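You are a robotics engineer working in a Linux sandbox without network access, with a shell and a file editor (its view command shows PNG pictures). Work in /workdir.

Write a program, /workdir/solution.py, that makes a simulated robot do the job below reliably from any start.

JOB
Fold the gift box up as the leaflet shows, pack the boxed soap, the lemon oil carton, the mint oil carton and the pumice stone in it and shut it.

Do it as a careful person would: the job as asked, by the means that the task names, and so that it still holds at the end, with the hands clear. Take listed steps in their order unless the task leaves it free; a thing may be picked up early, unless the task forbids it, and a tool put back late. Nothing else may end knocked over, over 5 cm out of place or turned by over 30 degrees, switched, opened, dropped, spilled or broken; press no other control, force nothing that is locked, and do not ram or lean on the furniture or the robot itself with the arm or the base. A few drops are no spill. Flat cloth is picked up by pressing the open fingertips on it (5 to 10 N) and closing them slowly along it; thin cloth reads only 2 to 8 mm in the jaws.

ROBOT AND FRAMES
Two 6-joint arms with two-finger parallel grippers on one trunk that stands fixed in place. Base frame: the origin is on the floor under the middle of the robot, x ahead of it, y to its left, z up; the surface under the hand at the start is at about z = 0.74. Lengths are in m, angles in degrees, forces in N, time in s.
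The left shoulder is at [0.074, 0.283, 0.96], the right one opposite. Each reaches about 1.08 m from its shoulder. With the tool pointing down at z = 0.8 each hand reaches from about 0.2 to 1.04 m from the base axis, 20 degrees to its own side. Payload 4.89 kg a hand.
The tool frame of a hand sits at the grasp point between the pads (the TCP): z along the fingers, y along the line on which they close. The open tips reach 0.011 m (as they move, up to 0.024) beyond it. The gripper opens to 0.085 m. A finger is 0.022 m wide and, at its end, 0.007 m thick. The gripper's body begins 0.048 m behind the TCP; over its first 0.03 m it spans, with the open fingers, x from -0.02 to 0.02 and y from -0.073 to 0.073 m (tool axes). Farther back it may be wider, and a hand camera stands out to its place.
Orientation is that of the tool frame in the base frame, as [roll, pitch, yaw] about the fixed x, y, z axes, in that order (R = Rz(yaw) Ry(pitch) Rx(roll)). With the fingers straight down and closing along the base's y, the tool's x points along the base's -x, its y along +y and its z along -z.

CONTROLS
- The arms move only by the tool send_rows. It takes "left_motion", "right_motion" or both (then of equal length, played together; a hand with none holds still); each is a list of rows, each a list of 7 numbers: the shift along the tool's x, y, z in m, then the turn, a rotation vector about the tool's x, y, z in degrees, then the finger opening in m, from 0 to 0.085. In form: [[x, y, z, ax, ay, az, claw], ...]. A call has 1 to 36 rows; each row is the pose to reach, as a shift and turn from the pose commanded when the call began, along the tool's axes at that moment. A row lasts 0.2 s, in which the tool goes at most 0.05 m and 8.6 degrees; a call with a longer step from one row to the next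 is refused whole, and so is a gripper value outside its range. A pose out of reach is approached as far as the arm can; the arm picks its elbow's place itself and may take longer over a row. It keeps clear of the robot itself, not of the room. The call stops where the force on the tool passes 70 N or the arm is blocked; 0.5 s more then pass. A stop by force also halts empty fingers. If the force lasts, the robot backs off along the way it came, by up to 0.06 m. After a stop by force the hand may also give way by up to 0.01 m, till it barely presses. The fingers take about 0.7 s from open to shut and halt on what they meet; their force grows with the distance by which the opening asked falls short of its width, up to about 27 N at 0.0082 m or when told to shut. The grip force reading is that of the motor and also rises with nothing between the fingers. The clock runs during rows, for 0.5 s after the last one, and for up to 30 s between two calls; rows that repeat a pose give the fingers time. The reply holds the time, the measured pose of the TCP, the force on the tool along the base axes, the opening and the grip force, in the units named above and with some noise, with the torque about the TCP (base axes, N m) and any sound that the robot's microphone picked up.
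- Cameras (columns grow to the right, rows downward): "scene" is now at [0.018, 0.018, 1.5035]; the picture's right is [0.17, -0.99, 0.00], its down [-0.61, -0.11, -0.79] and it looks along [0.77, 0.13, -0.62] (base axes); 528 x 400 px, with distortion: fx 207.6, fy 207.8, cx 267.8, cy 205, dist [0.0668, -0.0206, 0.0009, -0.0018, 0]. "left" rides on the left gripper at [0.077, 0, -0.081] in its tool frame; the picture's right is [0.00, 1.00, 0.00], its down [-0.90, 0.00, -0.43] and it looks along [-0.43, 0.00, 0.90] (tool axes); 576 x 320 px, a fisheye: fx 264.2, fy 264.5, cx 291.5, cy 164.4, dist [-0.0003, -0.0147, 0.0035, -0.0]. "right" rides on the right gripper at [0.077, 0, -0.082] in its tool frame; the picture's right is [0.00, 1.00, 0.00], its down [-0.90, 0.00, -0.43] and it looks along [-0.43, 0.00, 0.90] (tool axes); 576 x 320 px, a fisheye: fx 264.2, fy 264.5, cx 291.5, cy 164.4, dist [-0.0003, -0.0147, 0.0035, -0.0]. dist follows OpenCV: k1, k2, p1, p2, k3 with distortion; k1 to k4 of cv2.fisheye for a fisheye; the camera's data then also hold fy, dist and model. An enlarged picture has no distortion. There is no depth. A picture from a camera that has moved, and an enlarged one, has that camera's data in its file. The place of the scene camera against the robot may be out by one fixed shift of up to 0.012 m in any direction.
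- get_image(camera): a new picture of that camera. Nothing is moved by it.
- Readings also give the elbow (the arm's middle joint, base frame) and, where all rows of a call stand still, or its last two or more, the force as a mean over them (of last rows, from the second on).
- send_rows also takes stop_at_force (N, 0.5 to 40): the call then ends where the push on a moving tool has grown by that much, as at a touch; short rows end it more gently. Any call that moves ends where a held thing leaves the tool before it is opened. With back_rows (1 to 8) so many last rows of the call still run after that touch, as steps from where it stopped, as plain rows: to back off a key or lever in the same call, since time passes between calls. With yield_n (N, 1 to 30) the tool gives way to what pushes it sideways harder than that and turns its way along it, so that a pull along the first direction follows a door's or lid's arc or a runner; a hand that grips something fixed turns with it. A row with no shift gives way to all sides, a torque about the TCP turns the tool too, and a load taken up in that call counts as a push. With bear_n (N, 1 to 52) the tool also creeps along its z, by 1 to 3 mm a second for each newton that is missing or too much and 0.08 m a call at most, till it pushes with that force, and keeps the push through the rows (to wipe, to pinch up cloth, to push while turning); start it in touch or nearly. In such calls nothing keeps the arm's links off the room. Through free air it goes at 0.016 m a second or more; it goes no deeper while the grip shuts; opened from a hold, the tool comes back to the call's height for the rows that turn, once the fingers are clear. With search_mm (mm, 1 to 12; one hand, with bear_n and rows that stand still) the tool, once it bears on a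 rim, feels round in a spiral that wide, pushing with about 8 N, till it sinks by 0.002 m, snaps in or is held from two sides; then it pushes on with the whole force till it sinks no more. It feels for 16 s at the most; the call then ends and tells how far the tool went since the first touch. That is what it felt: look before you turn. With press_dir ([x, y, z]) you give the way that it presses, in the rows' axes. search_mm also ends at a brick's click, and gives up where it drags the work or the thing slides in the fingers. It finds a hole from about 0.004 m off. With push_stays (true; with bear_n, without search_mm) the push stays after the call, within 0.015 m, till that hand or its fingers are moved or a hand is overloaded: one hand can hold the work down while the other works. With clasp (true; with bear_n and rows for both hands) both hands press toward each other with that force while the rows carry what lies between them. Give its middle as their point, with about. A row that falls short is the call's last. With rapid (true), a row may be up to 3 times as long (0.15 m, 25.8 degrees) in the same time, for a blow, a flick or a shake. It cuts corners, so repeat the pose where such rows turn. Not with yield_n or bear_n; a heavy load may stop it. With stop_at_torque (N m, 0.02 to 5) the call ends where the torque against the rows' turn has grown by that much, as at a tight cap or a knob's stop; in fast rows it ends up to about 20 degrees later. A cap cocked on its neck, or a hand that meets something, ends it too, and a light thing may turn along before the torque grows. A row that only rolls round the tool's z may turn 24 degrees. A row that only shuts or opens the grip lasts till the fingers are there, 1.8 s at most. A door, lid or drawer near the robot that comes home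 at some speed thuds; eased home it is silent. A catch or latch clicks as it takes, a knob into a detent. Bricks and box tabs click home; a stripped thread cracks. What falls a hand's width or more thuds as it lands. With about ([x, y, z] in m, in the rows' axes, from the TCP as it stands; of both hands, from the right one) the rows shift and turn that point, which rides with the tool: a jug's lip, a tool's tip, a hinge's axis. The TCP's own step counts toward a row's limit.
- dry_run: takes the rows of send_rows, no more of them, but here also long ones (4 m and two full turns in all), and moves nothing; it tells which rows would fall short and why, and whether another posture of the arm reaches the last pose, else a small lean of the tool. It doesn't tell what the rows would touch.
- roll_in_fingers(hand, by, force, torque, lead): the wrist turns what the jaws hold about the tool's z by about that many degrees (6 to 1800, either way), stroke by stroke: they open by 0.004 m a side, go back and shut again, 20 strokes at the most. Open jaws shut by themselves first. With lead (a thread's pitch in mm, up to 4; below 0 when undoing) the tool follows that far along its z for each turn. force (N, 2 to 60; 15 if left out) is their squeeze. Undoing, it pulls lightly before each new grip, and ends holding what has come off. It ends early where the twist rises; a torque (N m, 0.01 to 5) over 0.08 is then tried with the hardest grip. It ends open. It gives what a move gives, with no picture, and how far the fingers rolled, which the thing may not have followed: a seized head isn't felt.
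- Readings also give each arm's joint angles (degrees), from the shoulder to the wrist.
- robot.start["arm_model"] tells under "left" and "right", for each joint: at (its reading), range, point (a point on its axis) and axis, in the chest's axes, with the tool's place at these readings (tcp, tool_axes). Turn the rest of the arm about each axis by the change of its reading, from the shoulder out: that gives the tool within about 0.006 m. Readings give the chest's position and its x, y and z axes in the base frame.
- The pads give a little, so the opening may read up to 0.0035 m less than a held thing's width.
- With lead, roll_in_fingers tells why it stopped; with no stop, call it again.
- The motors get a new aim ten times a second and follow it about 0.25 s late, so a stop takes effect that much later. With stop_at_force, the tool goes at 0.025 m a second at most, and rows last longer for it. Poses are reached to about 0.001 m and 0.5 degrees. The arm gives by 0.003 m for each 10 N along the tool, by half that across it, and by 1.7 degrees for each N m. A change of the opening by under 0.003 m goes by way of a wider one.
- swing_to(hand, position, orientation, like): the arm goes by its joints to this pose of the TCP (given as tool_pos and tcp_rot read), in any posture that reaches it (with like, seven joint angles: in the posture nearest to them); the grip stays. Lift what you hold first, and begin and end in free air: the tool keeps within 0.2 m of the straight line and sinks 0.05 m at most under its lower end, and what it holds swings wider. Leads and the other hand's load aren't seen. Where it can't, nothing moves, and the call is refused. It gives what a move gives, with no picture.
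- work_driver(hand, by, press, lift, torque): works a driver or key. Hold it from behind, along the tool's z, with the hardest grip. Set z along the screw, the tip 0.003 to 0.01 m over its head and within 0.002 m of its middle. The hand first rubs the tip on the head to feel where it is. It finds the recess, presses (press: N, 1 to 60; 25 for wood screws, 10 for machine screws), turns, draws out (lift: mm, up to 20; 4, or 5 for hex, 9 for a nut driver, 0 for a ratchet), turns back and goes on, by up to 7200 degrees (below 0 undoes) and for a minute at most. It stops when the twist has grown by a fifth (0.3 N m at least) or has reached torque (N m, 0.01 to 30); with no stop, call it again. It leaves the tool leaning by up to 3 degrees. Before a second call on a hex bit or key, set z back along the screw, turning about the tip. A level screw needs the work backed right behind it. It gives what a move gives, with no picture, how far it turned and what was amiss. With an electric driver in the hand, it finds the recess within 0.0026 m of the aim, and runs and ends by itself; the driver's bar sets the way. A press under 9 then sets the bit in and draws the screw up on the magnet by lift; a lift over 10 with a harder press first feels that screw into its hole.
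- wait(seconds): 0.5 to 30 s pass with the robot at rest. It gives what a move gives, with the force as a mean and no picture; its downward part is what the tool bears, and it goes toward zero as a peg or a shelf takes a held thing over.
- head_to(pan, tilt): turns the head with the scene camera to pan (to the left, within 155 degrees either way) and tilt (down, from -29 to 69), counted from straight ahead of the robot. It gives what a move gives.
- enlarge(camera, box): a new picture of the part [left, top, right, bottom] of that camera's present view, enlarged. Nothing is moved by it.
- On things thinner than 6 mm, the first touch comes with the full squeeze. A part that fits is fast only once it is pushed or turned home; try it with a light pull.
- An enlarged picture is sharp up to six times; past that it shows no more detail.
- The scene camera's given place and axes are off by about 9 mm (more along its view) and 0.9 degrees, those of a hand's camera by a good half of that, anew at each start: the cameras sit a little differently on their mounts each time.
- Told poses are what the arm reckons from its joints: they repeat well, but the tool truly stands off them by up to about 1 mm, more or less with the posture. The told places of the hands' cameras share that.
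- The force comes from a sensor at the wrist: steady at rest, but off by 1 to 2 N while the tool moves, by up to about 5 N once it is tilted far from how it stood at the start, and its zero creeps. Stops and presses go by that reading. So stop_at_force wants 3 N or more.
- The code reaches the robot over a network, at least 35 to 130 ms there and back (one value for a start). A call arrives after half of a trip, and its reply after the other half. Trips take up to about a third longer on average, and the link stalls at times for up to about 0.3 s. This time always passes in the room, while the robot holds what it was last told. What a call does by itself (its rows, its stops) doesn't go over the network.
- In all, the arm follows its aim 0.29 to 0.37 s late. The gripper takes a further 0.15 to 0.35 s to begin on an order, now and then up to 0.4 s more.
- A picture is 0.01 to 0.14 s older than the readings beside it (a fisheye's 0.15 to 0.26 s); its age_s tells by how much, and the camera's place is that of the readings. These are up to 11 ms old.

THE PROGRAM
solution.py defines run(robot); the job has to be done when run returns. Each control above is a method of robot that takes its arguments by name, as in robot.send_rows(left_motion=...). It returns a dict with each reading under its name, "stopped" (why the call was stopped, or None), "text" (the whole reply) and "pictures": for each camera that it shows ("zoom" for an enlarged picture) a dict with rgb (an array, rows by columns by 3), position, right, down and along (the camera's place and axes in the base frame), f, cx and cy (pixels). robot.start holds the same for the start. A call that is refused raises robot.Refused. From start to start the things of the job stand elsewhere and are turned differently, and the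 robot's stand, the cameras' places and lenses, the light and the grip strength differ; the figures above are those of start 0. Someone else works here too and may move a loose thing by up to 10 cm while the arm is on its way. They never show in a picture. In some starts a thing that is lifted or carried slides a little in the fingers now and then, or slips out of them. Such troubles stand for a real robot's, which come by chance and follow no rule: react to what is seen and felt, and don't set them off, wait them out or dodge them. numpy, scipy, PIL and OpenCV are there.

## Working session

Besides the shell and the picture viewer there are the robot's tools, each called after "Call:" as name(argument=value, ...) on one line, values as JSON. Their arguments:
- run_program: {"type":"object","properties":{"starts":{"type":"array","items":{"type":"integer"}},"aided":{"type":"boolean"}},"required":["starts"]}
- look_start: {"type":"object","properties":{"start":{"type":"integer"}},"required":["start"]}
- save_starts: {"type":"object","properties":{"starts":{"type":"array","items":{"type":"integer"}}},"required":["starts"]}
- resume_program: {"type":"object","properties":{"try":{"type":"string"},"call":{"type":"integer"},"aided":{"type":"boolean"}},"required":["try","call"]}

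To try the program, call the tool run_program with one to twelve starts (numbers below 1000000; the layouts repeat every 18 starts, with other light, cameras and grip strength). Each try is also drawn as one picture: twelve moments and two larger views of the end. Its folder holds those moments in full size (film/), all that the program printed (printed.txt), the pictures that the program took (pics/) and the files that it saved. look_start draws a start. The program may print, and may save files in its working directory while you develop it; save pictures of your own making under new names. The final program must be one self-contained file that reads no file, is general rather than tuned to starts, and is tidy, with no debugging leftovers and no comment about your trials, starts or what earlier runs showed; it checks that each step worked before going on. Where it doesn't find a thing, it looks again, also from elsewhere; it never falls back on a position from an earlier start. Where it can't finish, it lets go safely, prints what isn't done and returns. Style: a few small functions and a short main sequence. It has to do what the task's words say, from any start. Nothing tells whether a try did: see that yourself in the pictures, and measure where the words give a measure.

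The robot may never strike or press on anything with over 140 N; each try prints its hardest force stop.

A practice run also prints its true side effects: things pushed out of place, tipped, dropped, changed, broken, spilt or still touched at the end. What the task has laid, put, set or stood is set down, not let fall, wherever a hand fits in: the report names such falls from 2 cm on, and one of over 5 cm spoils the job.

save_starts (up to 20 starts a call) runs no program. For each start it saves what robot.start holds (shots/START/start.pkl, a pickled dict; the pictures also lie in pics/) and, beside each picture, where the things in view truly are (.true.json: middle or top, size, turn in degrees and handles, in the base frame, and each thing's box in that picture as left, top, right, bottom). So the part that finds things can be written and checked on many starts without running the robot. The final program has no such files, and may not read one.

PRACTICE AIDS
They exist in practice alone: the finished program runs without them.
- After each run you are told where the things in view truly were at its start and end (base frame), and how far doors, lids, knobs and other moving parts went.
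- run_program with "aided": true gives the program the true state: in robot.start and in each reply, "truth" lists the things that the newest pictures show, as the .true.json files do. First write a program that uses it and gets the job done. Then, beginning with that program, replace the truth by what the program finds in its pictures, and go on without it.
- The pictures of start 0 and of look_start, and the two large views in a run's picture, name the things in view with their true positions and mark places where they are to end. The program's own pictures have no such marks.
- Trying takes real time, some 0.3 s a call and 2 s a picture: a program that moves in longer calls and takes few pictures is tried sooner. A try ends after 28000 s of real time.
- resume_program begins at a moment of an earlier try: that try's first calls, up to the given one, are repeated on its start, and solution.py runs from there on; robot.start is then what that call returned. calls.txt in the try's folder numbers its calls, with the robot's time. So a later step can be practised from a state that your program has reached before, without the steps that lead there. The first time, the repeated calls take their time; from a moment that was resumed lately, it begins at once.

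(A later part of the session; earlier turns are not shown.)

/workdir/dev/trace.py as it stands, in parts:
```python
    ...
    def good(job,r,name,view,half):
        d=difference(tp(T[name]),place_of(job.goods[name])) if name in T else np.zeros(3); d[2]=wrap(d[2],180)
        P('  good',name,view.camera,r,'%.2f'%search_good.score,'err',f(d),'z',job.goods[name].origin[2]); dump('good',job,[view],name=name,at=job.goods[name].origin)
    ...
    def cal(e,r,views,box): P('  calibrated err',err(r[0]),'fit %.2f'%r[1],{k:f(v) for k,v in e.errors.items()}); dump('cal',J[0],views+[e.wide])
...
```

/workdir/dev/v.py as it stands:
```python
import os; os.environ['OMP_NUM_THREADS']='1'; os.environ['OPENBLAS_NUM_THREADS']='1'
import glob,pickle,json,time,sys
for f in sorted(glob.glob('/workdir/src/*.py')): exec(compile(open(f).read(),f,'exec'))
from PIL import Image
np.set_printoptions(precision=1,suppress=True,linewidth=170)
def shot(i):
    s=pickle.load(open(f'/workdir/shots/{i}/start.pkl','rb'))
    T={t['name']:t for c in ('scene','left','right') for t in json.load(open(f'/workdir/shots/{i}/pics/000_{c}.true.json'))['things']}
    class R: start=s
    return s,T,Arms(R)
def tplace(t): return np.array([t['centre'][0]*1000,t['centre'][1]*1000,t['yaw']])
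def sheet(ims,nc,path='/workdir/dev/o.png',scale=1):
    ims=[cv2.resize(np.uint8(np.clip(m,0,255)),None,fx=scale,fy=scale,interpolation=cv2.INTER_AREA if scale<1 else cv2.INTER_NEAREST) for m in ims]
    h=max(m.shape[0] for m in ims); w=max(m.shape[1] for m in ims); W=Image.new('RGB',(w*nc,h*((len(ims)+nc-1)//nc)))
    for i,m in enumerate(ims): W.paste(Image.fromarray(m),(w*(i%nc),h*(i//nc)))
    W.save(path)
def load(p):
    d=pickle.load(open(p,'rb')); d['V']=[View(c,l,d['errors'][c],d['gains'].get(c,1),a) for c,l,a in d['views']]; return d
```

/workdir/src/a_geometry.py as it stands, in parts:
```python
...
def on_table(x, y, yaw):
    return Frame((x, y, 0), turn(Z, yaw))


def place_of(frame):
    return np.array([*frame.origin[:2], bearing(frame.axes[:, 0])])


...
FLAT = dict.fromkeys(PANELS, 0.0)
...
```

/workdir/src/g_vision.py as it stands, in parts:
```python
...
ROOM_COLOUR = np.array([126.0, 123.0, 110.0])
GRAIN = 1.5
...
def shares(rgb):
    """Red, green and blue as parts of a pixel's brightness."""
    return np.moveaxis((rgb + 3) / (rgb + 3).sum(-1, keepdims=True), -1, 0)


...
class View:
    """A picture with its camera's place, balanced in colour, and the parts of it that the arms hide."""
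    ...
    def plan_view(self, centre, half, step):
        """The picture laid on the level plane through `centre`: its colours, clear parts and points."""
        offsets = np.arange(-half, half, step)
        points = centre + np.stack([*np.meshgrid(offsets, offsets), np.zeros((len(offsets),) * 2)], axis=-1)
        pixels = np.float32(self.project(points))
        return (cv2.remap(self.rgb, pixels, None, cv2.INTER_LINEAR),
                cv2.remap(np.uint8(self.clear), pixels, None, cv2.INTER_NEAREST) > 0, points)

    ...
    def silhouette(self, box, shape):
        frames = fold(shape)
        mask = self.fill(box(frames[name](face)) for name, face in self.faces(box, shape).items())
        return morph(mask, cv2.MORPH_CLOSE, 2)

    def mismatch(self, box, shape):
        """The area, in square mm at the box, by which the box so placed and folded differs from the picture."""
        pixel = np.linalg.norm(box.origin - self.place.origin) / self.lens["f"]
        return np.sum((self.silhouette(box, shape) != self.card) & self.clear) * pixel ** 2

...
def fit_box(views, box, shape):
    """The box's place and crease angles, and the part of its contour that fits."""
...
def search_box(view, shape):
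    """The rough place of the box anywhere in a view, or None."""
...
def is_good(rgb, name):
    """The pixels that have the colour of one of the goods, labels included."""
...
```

```bash
cd /workdir
f(){ sed 's/stopped in row/stop/; s/ (.*\(one\|now l\|now\) / /; s/^ *//' | cut -c1-${1:-150}; }; echo 21; grep "good" runs/050_start21/log.txt | tail -9 | f; echo 23; grep "good" runs/050_start23/log.txt | sed -n 9,16p | f; echo 25; sed -n '/== .*left wing/,$p' runs/050_start25/log.txt | tail -9 | f 200; echo 26; sed -n '/== .*left wing/,/look/p' runs/050_start26/log.txt | head -17 | f; echo 30;  sed -n '/== .*raise the/,$p' runs/050_start30/log.txt | f; echo 20; head -22 runs/050_start20/log.txt | grep -v "^     #" | f 200
```

```text
21
good pumice stone scene True 0.66 err -2.6 0.9 -1.0 z 9.0
good pumice stone right False 0.44 err -2.6 0.9 -1.0 z 9.0
good pumice stone scene True 0.66 err -3.6 1.4 1.0 z 9.0
good pumice stone right False 0.42 err -3.6 1.4 1.0 z 9.0
good pumice stone scene True 0.66 err -3.1 0.4 -1.0 z 9.0
good pumice stone right False 0.42 err -3.1 0.4 -1.0 z 9.0
good pumice stone scene True 0.66 err -2.6 0.9 -1.0 z 9.0
good pumice stone right False 0.39 err -2.6 0.9 -1.0 z 9.0
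good pumice stone scene True 0.67 err -3.6 1.4 -1.0 z 9.0
23
good lemon oil carton scene True 0.73 err -1.2 -0.8 -2.0 z 9.0
good lemon oil carton right False 0.18 err -1.2 -0.8 -2.0 z 9.0
good lemon oil carton scene True 0.72 err -2.2 -0.3 0.0 z 9.0
good lemon oil carton right False 0.18 err -2.2 -0.3 0.0 z 9.0
good lemon oil carton scene True 0.72 err -1.7 -1.3 -2.0 z 9.0
good lemon oil carton right False 0.18 err -1.7 -1.3 -2.0 z 9.0
good lemon oil carton scene True 0.72 err -1.2 -0.8 -2.0 z 9.0
good lemon oil carton right False 0.19 err -1.2 -0.8 -2.0 z 9.0
25
#202 549s n18 r 25.1 -314.2 248.8 w85.3 F 0.8 1.2 0.7   lw=87
look #205 at 670.7 121.6 -0.8 err 1.7 1.6 0.2 fit 0.95 fro=86/89 rim=83/84 inn=93/95 ls=90/89 lfe=87/90 lbe=84/82 lw=87/87 rs=89/89 rfe=84/90 rbe=87/82
== #205 real 1020 cpu 46 fold the right wing 18 left 1 -20.3 180.0 to 180 lean 28
#206 556s n27 r -61.0 181.2 90.8 w0.0 F -0.7 -0.1 3.2   rw=0
glance False err -589.0 -783.2 -161.9
!! fold the right wing: the box is no longer where it stood
#209 567s n36 l -477.6 -282.0 332.6 w85.3 F 1.3 -0.2 -1.3   rw=0
#210 569s n3 l -427.1 -216.9 269.1 w85.3 F 0.8 0.1 -1.4   rw=0
!! Stopped: the box is not to be made out.  Not done: fold the right wing, fold the flap, raise the back wall, pack the boxed soap, pack the lemon oil carton, pack the mint oil carton, pack the pumice
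26
== #162 real 885 cpu 49 fold the left wing 26 left 0 0.0 163.2 to -90 lean 42
#163 472s n16 r -0.3 105.1 80.7 w0.0 F -0.5 -2.8 1.9   lw=0
glance True err -0.6 1.5 0.3
#165 477s n10 r 0.5 163.8 15.9 w0.0 F -0.9 -3.0 1.2   lw=0
#166 479s n5 r 0.6 163.5 9.4 w0.0 F -3.4 -4.6 12.5   lw=0
#167 483s n16 l -143.4 189.9 86.2 w40.7 F -0.5 -0.1 0.5   lw=0
#168 485s n4 l -143.5 190.2 6.8 w40.7 F -0.4 -0.2 -0.1   lw=0
#169 487s n4 l -143.6 190.0 -3.0 w40.7 F -0.0 0.1 -0.3   lw=0
#170 488s n1 l -143.7 189.9 -0.5 w40.7 F 0.2 -0.1 -0.2   lw=0
#171 490s n11 l -134.1 189.7 0.1 w40.7 F -0.4 -0.6 0.1 stop 9 li  lw=0
#172 493s n10 l -134.0 191.1 2.6 w40.7 F -15.6 -0.6 0.2   lw=0
#173 497s n11 l -109.2 191.9 14.7 w40.7 F -0.7 -0.5 1.4   lw=1
#174 500s n11 l -77.1 191.5 13.3 w40.7 F -0.8 0.5 1.8   lw=1
#175 506s n25 l -71.5 191.4 6.5 w41.1 F -2.3 0.4 4.2   lw=1
#176 508s n9 l -119.2 190.9 69.8 w40.7 F -0.4 -0.2 1.2   lw=1
#177 512s n16 l -191.9 251.2 259.1 w85.1 F -0.6 -0.0 0.2   lw=1
#178 517s n17 r 46.6 -309.4 250.5 w85.1 F -0.5 -0.5 0.8   lw=1
30
== #217 real 1223 cpu 80 raise the back wall 9 left 0 0.0 -59.8 to -90 lean 42
#218 619s n10 r 0.2 -118.3 123.3 w0.0 F 2.3 0.1 -3.6   bac=-0
glance True err -1.8 0.8 0.1
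#220 623s n10 r 0.4 -59.7 58.4 w0.0 F 1.9 0.2 -3.7   bac=-0
#221 625s n5 r 0.3 -58.9 52.9 w0.0 F -1.2 0.1 11.9   bac=-0
#222 628s n14 l -88.7 245.1 66.5 w31.2 F -1.6 -1.2 -0.1   
#223 630s n3 l -89.0 194.5 15.8 w31.2 F -1.6 -1.2 0.0   
#224 632s n5 l -87.9 194.1 15.3 w2.8 F -0.4 -2.2 0.4   
#225 637s n18 l -87.3 58.4 125.7 w2.8 F 3.4 5.4 0.2   
#227 643s n7 l -88.3 130.9 110.2 w3.2 F -0.9 -0.0 -0.7   
#228 645s n5 l -87.5 130.5 110.6 w30.8 F 0.3 0.6 -0.4   
#229 647s n3 l -87.9 120.1 169.4 w30.8 F 0.9 1.4 -0.7   
#230 650s n11 l -209.1 236.7 258.3 w85.2 F -0.5 -0.4 -0.2   bac=40
#231 653s n11 r 69.6 -307.2 246.2 w85.2 F 0.7 0.7 -2.1   
!! Stopped: the box is not to be made out.  Not done: raise the back wall, pack the boxed soap, pack the lemon oil carton, pack the mint oil carton, p
20
calibrated err -74.3 87.3 -179.6 fit 0.42 {'scene': '-4.6 10.5 -4.3 0.6 -0.1 -0.0', 'left': '1.3 4.1 -0.5 -0.3 0.3 0.0', 'right': '-0.4 1.9 0.5 -0.1 0.1 0.0'}
!! survey: the views of the blank disagree
calibrated err -74.9 85.5 -179.6 fit 0.41 {'scene': '-5.2 11.2 -4.9 0.6 0.1 0.2', 'left': '1.2 4.9 -1.2 -0.2 0.2 -0.0', 'right': '-0.5 1.0 -0.3 0.0 0.2 0.0'}
!! survey: the views of the blank disagree
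!! survey: the blank is not in sight
calibrated err -0.0 -2.2 -0.1 fit 1.00 {'scene': '-3.0 7.4 -10.8 0.0 0.2 1.8', 'left': '-1.7 7.1 -1.0 -0.0 0.5 -0.2', 'right': '0.8 0.0 0.2 -0.2 -0.1 0.5'}
good boxed soap scene True 0.74 err -1.4 -0.8 0.0 z 9.0
good lemon oil carton scene True 0.85 err 0.6 -1.3 0.0 z 9.0
```

```bash
cd /workdir; ls runs/050_start25/pics | tail -22 | tr '\n' ' '; echo; ls runs/050_start30/pics | tail -22 | tr '\n' ' '; echo; ls runs/050_start20/pics | head -12 | tr '\n' ' '; ls runs/050_start23/*good* | tail -3;  ls runs/050_start21/*good* | tail -3; sed -n '/== .*left wing/,$p' runs/050_start26/log.txt | grep "n4 l\|n11 l -13\|n10 l\|look" | sed 's/stopped in row/stop/; s/ (.*\(one\|now l\|now\) / /; s/^ *//' | cut -c1-80 | sed -n 5,20p; grep -h -A4 "n4 [lr] .* 6\.[0-9] w4" runs/050_start{20,23,25,29,31}/log.txt | grep "n4 . .* -\?[0-9]\.[0-9] w4" | awk '{printf "%s%s ", $7, ($13=="stopped"?"*":"")}'
```

```text
250_scene.json 250_scene.png 253_left.json 253_left.png 254_right.json 254_right.png 255_zoom.json 255_zoom.png 256_scene.json 256_scene.png 257_zoom.json 257_zoom.png 258_scene.json 258_scene.png 259_zoom.json 259_zoom.png 260_scene.json 260_scene.png 261_zoom.json 261_zoom.png 262_scene.json 262_scene.png 
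257_zoom.json 257_zoom.png 271_left.json 271_left.png 272_right.json 272_right.png 273_zoom.json 273_zoom.png 274_scene.json 274_scene.png 275_zoom.json 275_zoom.png 276_scene.json 276_scene.png 277_zoom.json 277_zoom.png 278_scene.json 278_scene.png 279_zoom.json 279_zoom.png 280_scene.json 280_scene.png 
000_left.json 000_left.png 000_right.json 000_right.png 000_scene.json 000_scene.png 004_scene.json 004_scene.png 005_zoom.json 005_zoom.png 006_zoom.json 006_zoom.png runs/050_start23/305_good.pkl
runs/050_start23/307_good.pkl
runs/050_start23/309_good.pkl
runs/050_start21/386_good.pkl
runs/050_start21/388_good.pkl
runs/050_start21/390_good.pkl
look #181 at 698.6 177.8 -1.7 err -0.4 0.8 0.3 fit 0.98 fro=86/89 rim=85/84 inn=
#187 534s n4 l -143.5 189.6 7.2 w41.1 F -0.1 0.4 -0.3   lw=1
#188 536s n4 l -142.0 189.8 -2.7 w41.1 F -0.8 0.1 -0.1   lw=1
#190 539s n11 l -136.9 189.9 -0.6 w41.1 F -0.4 0.5 0.3 stop 6 li  lw=1
#191 542s n10 l -132.5 191.9 4.9 w41.1 F -7.4 1.1 -0.3   lw=0
look #200 at 696.9 172.3 -2.9 err -0.1 1.3 0.1 fit 0.98 fro=86/89 rim=85/84 inn=
#206 581s n4 l -142.4 190.0 6.8 w40.7 F -0.0 -1.0 0.2   lw=1
#207 583s n4 l -142.1 190.0 -3.0 w41.1 F 0.1 -0.3 0.3   lw=1
#209 586s n11 l -138.8 189.8 -0.3 w41.1 F 0.4 0.2 -0.3 stop 5 li  lw=1
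#210 588s n10 l -133.9 191.4 4.3 w41.1 F -4.6 0.5 1.0   lw=1
look #219 at 694.1 166.6 -4.1 err 0.1 0.6 -0.1 fit 0.95 fro=86/89 rim=85/84 inn=
6.8 -0.5* 6.6 -0.2* 6.7 -2.6 6.9 -0.4* 6.2 -0.2* 6.8 -3.0 6.3 0.3* 6.5 0.5* 6.8 0.0* 6.9 -0.5* 6.2 0.1* 6.8 -2.5 6.4 -0.3* 6.5 -0.3* 6.7 -0.1* 6.8 -0.1* 
```

```bash
cd /workdir; cat > /tmp/s1.py <<'E'
exec(open('/workdir/dev/v.py').read())
im=lambda p:np.array(Image.open(p).convert('RGB'))
def rs(m,w=500): return cv2.resize(m,(w,int(m.shape[0]*w/m.shape[1])),interpolation=cv2.INTER_AREA)
L=[im('runs/050_start25/pics/249_zoom.png'),im('runs/050_start30/pics/273_zoom.png'),im('runs/050_start20/pics/004_scene.png')]
for p in sorted(glob.glob('runs/050_start23/*good.pkl'))[-2:]+sorted(glob.glob('runs/050_start21/*good.pkl'))[-2:]:
    d=load(p)
    if d['V'][0].camera!='scene': L.append(d['V'][0].rgb*1.0); print(p,d['gains'])
L.append(im('runs/050_start25/pics/250_scene.png'))
sheet([rs(np.float32(m)) for m in L],3)
E
python3 /tmp/s1.py
```

```text
runs/050_start23/307_good.pkl {'scene': array([1. , 0.9, 0.9]), 'left': array([1. , 0.9, 0.9]), 'right': array([1.1, 1. , 1. ])}
runs/050_start21/388_good.pkl {'scene': array([1.2, 1.1, 1.1]), 'left': array([1.2, 1.1, 1.1]), 'right': array([1.1, 1.1, 1. ])}
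```

View /workdir/dev/o.png

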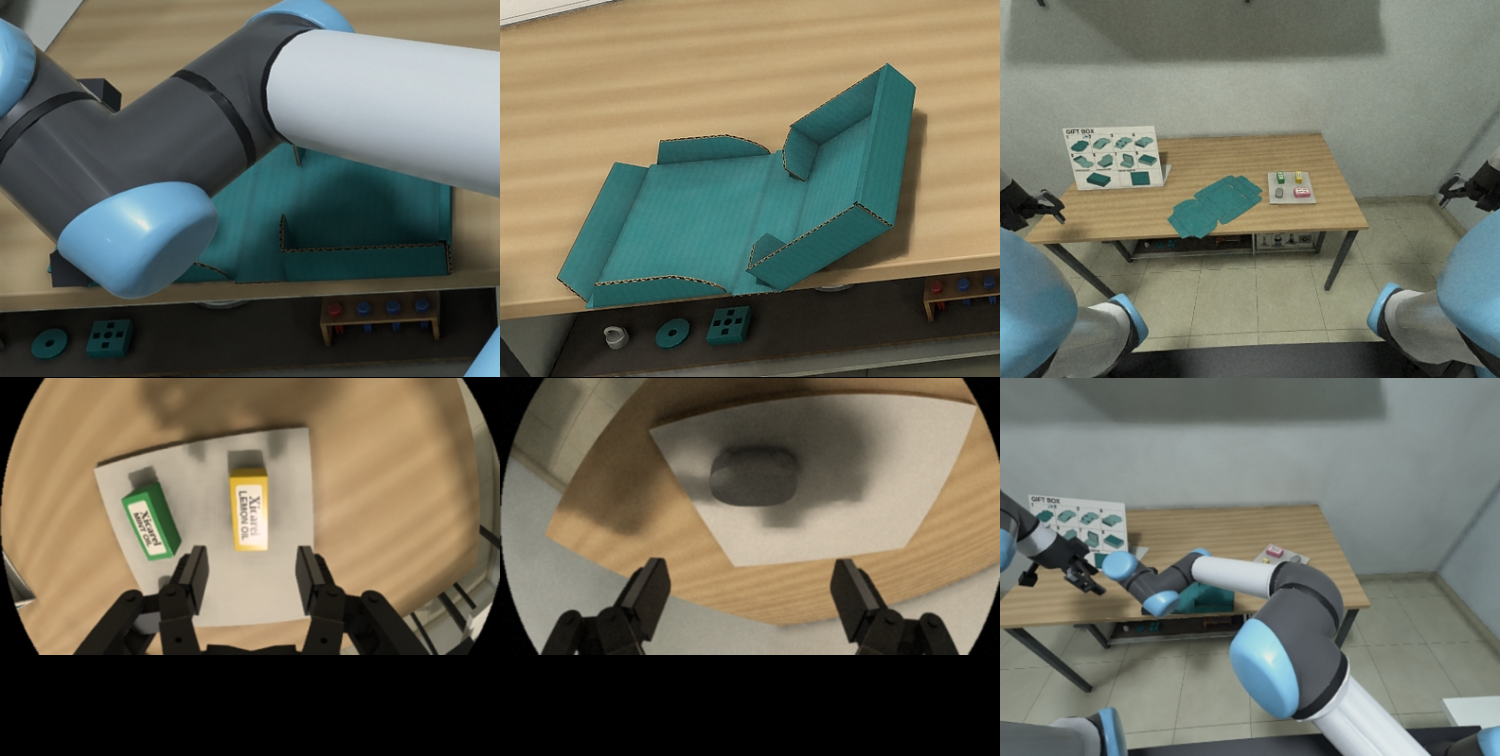

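```bash
cd /workdir
head -12 runs/050_start24/log.txt | grep -v "^     #" | cut -c1-100 | head -3
cat > /tmp/s2.py <<'E'
exec(open('/workdir/dev/v.py').read())
d=load('runs/050_start23/307_good.pkl'); v=d['V'][0]
rgb,clear,pts=v.plan_view(d['at']+Z*30,70,GRAIN)
r,g,b=shares(rgb); i=rgb.shape[0]//2
print(np.round(rgb[i,30:65:2]).astype(int).tolist()); 
ims=[rgb,np.dstack([is_good(rgb,'lemon oil carton')*255]*3),np.dstack([((g-b>0.2)&(r>g))*255]*3),np.dstack([clear*255]*3)]
for s in (20,24):
    p=sorted(glob.glob(f'runs/050_start{s}/*cal.pkl'))[0]; d=load(p); w=d['V'][-1]
    w=View('scene',w.lens,np.zeros(6),ROOM_COLOUR/np.median(w.lens['rgb'],(0,1)),w.arms)
    T=tplace(d['truth']['gift box']); b=search_box(w,FLAT); tb,_,ft=fit_box([w],on_table(*T),FLAT)
    print(s,T,place_of(b),w.mismatch(b,FLAT),fit_box([w],b,FLAT)[2],'true',place_of(tb),w.mismatch(tb,FLAT),ft)
    ims.append(np.dstack([w.card*255,w.silhouette(b,FLAT)*255,w.clear*80])[130:300,140:340])
sheet([cv2.resize(np.float32(m),(280,280),interpolation=0) for m in ims],6)
E
python3 /tmp/s2.py
```

```text
  calibrated err -78.1 83.9 179.1 fit 0.42 {'scene': '-3.5 2.5 3.3 1.1 0.5 0.1', 'left': '0.9 0.9 -2
!! survey: the views of the blank disagree
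  calibrated err 1.9 0.9 0.4 fit 1.00 {'scene': '-7.1 -0.7 4.6 0.9 0.7 0.5', 'left': '2.8 -2.5 0.1 -
[[258, 234, 217], [266, 242, 231], [266, 242, 231], [263, 240, 230], [267, 244, 234], [255, 234, 223], [218, 203, 190], [230, 214, 201], [183, 172, 160], [235, 218, 202], [238, 221, 203], [206, 192, 175], [152, 143, 130], [148, 139, 124], [204, 190, 172], [246, 225, 190], [231, 200, 123], [223, 182, 67]]
20 [789. 129.  40.] [ 720.9  208.9 -139.9] 41291.44355252768 0.7872340425531915 true [792.5 124.8  42. ] 42347.25794565513 1.0
24 [815. 318.  44.] [ 716.3  402.1 -137.8] 51708.391139455925 0.8911917098445595 true [792.5 320.4  45. ] 51964.19827649875 1.0
```

View /workdir/dev/o.png

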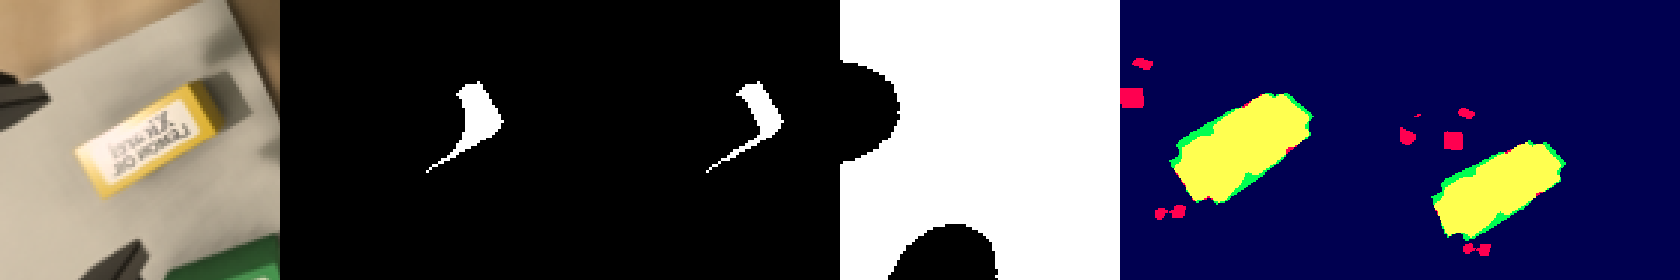

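```bash
cd /workdir && wc -l src/*
```

```text
  283 src/a_geometry.py
  137 src/b_paths.py
  149 src/c_plan.py
  207 src/d_motion.py
  279 src/e_actions.py
   74 src/f_steps.py
  331 src/g_vision.py
  210 src/h_main.py
 1670 total
```

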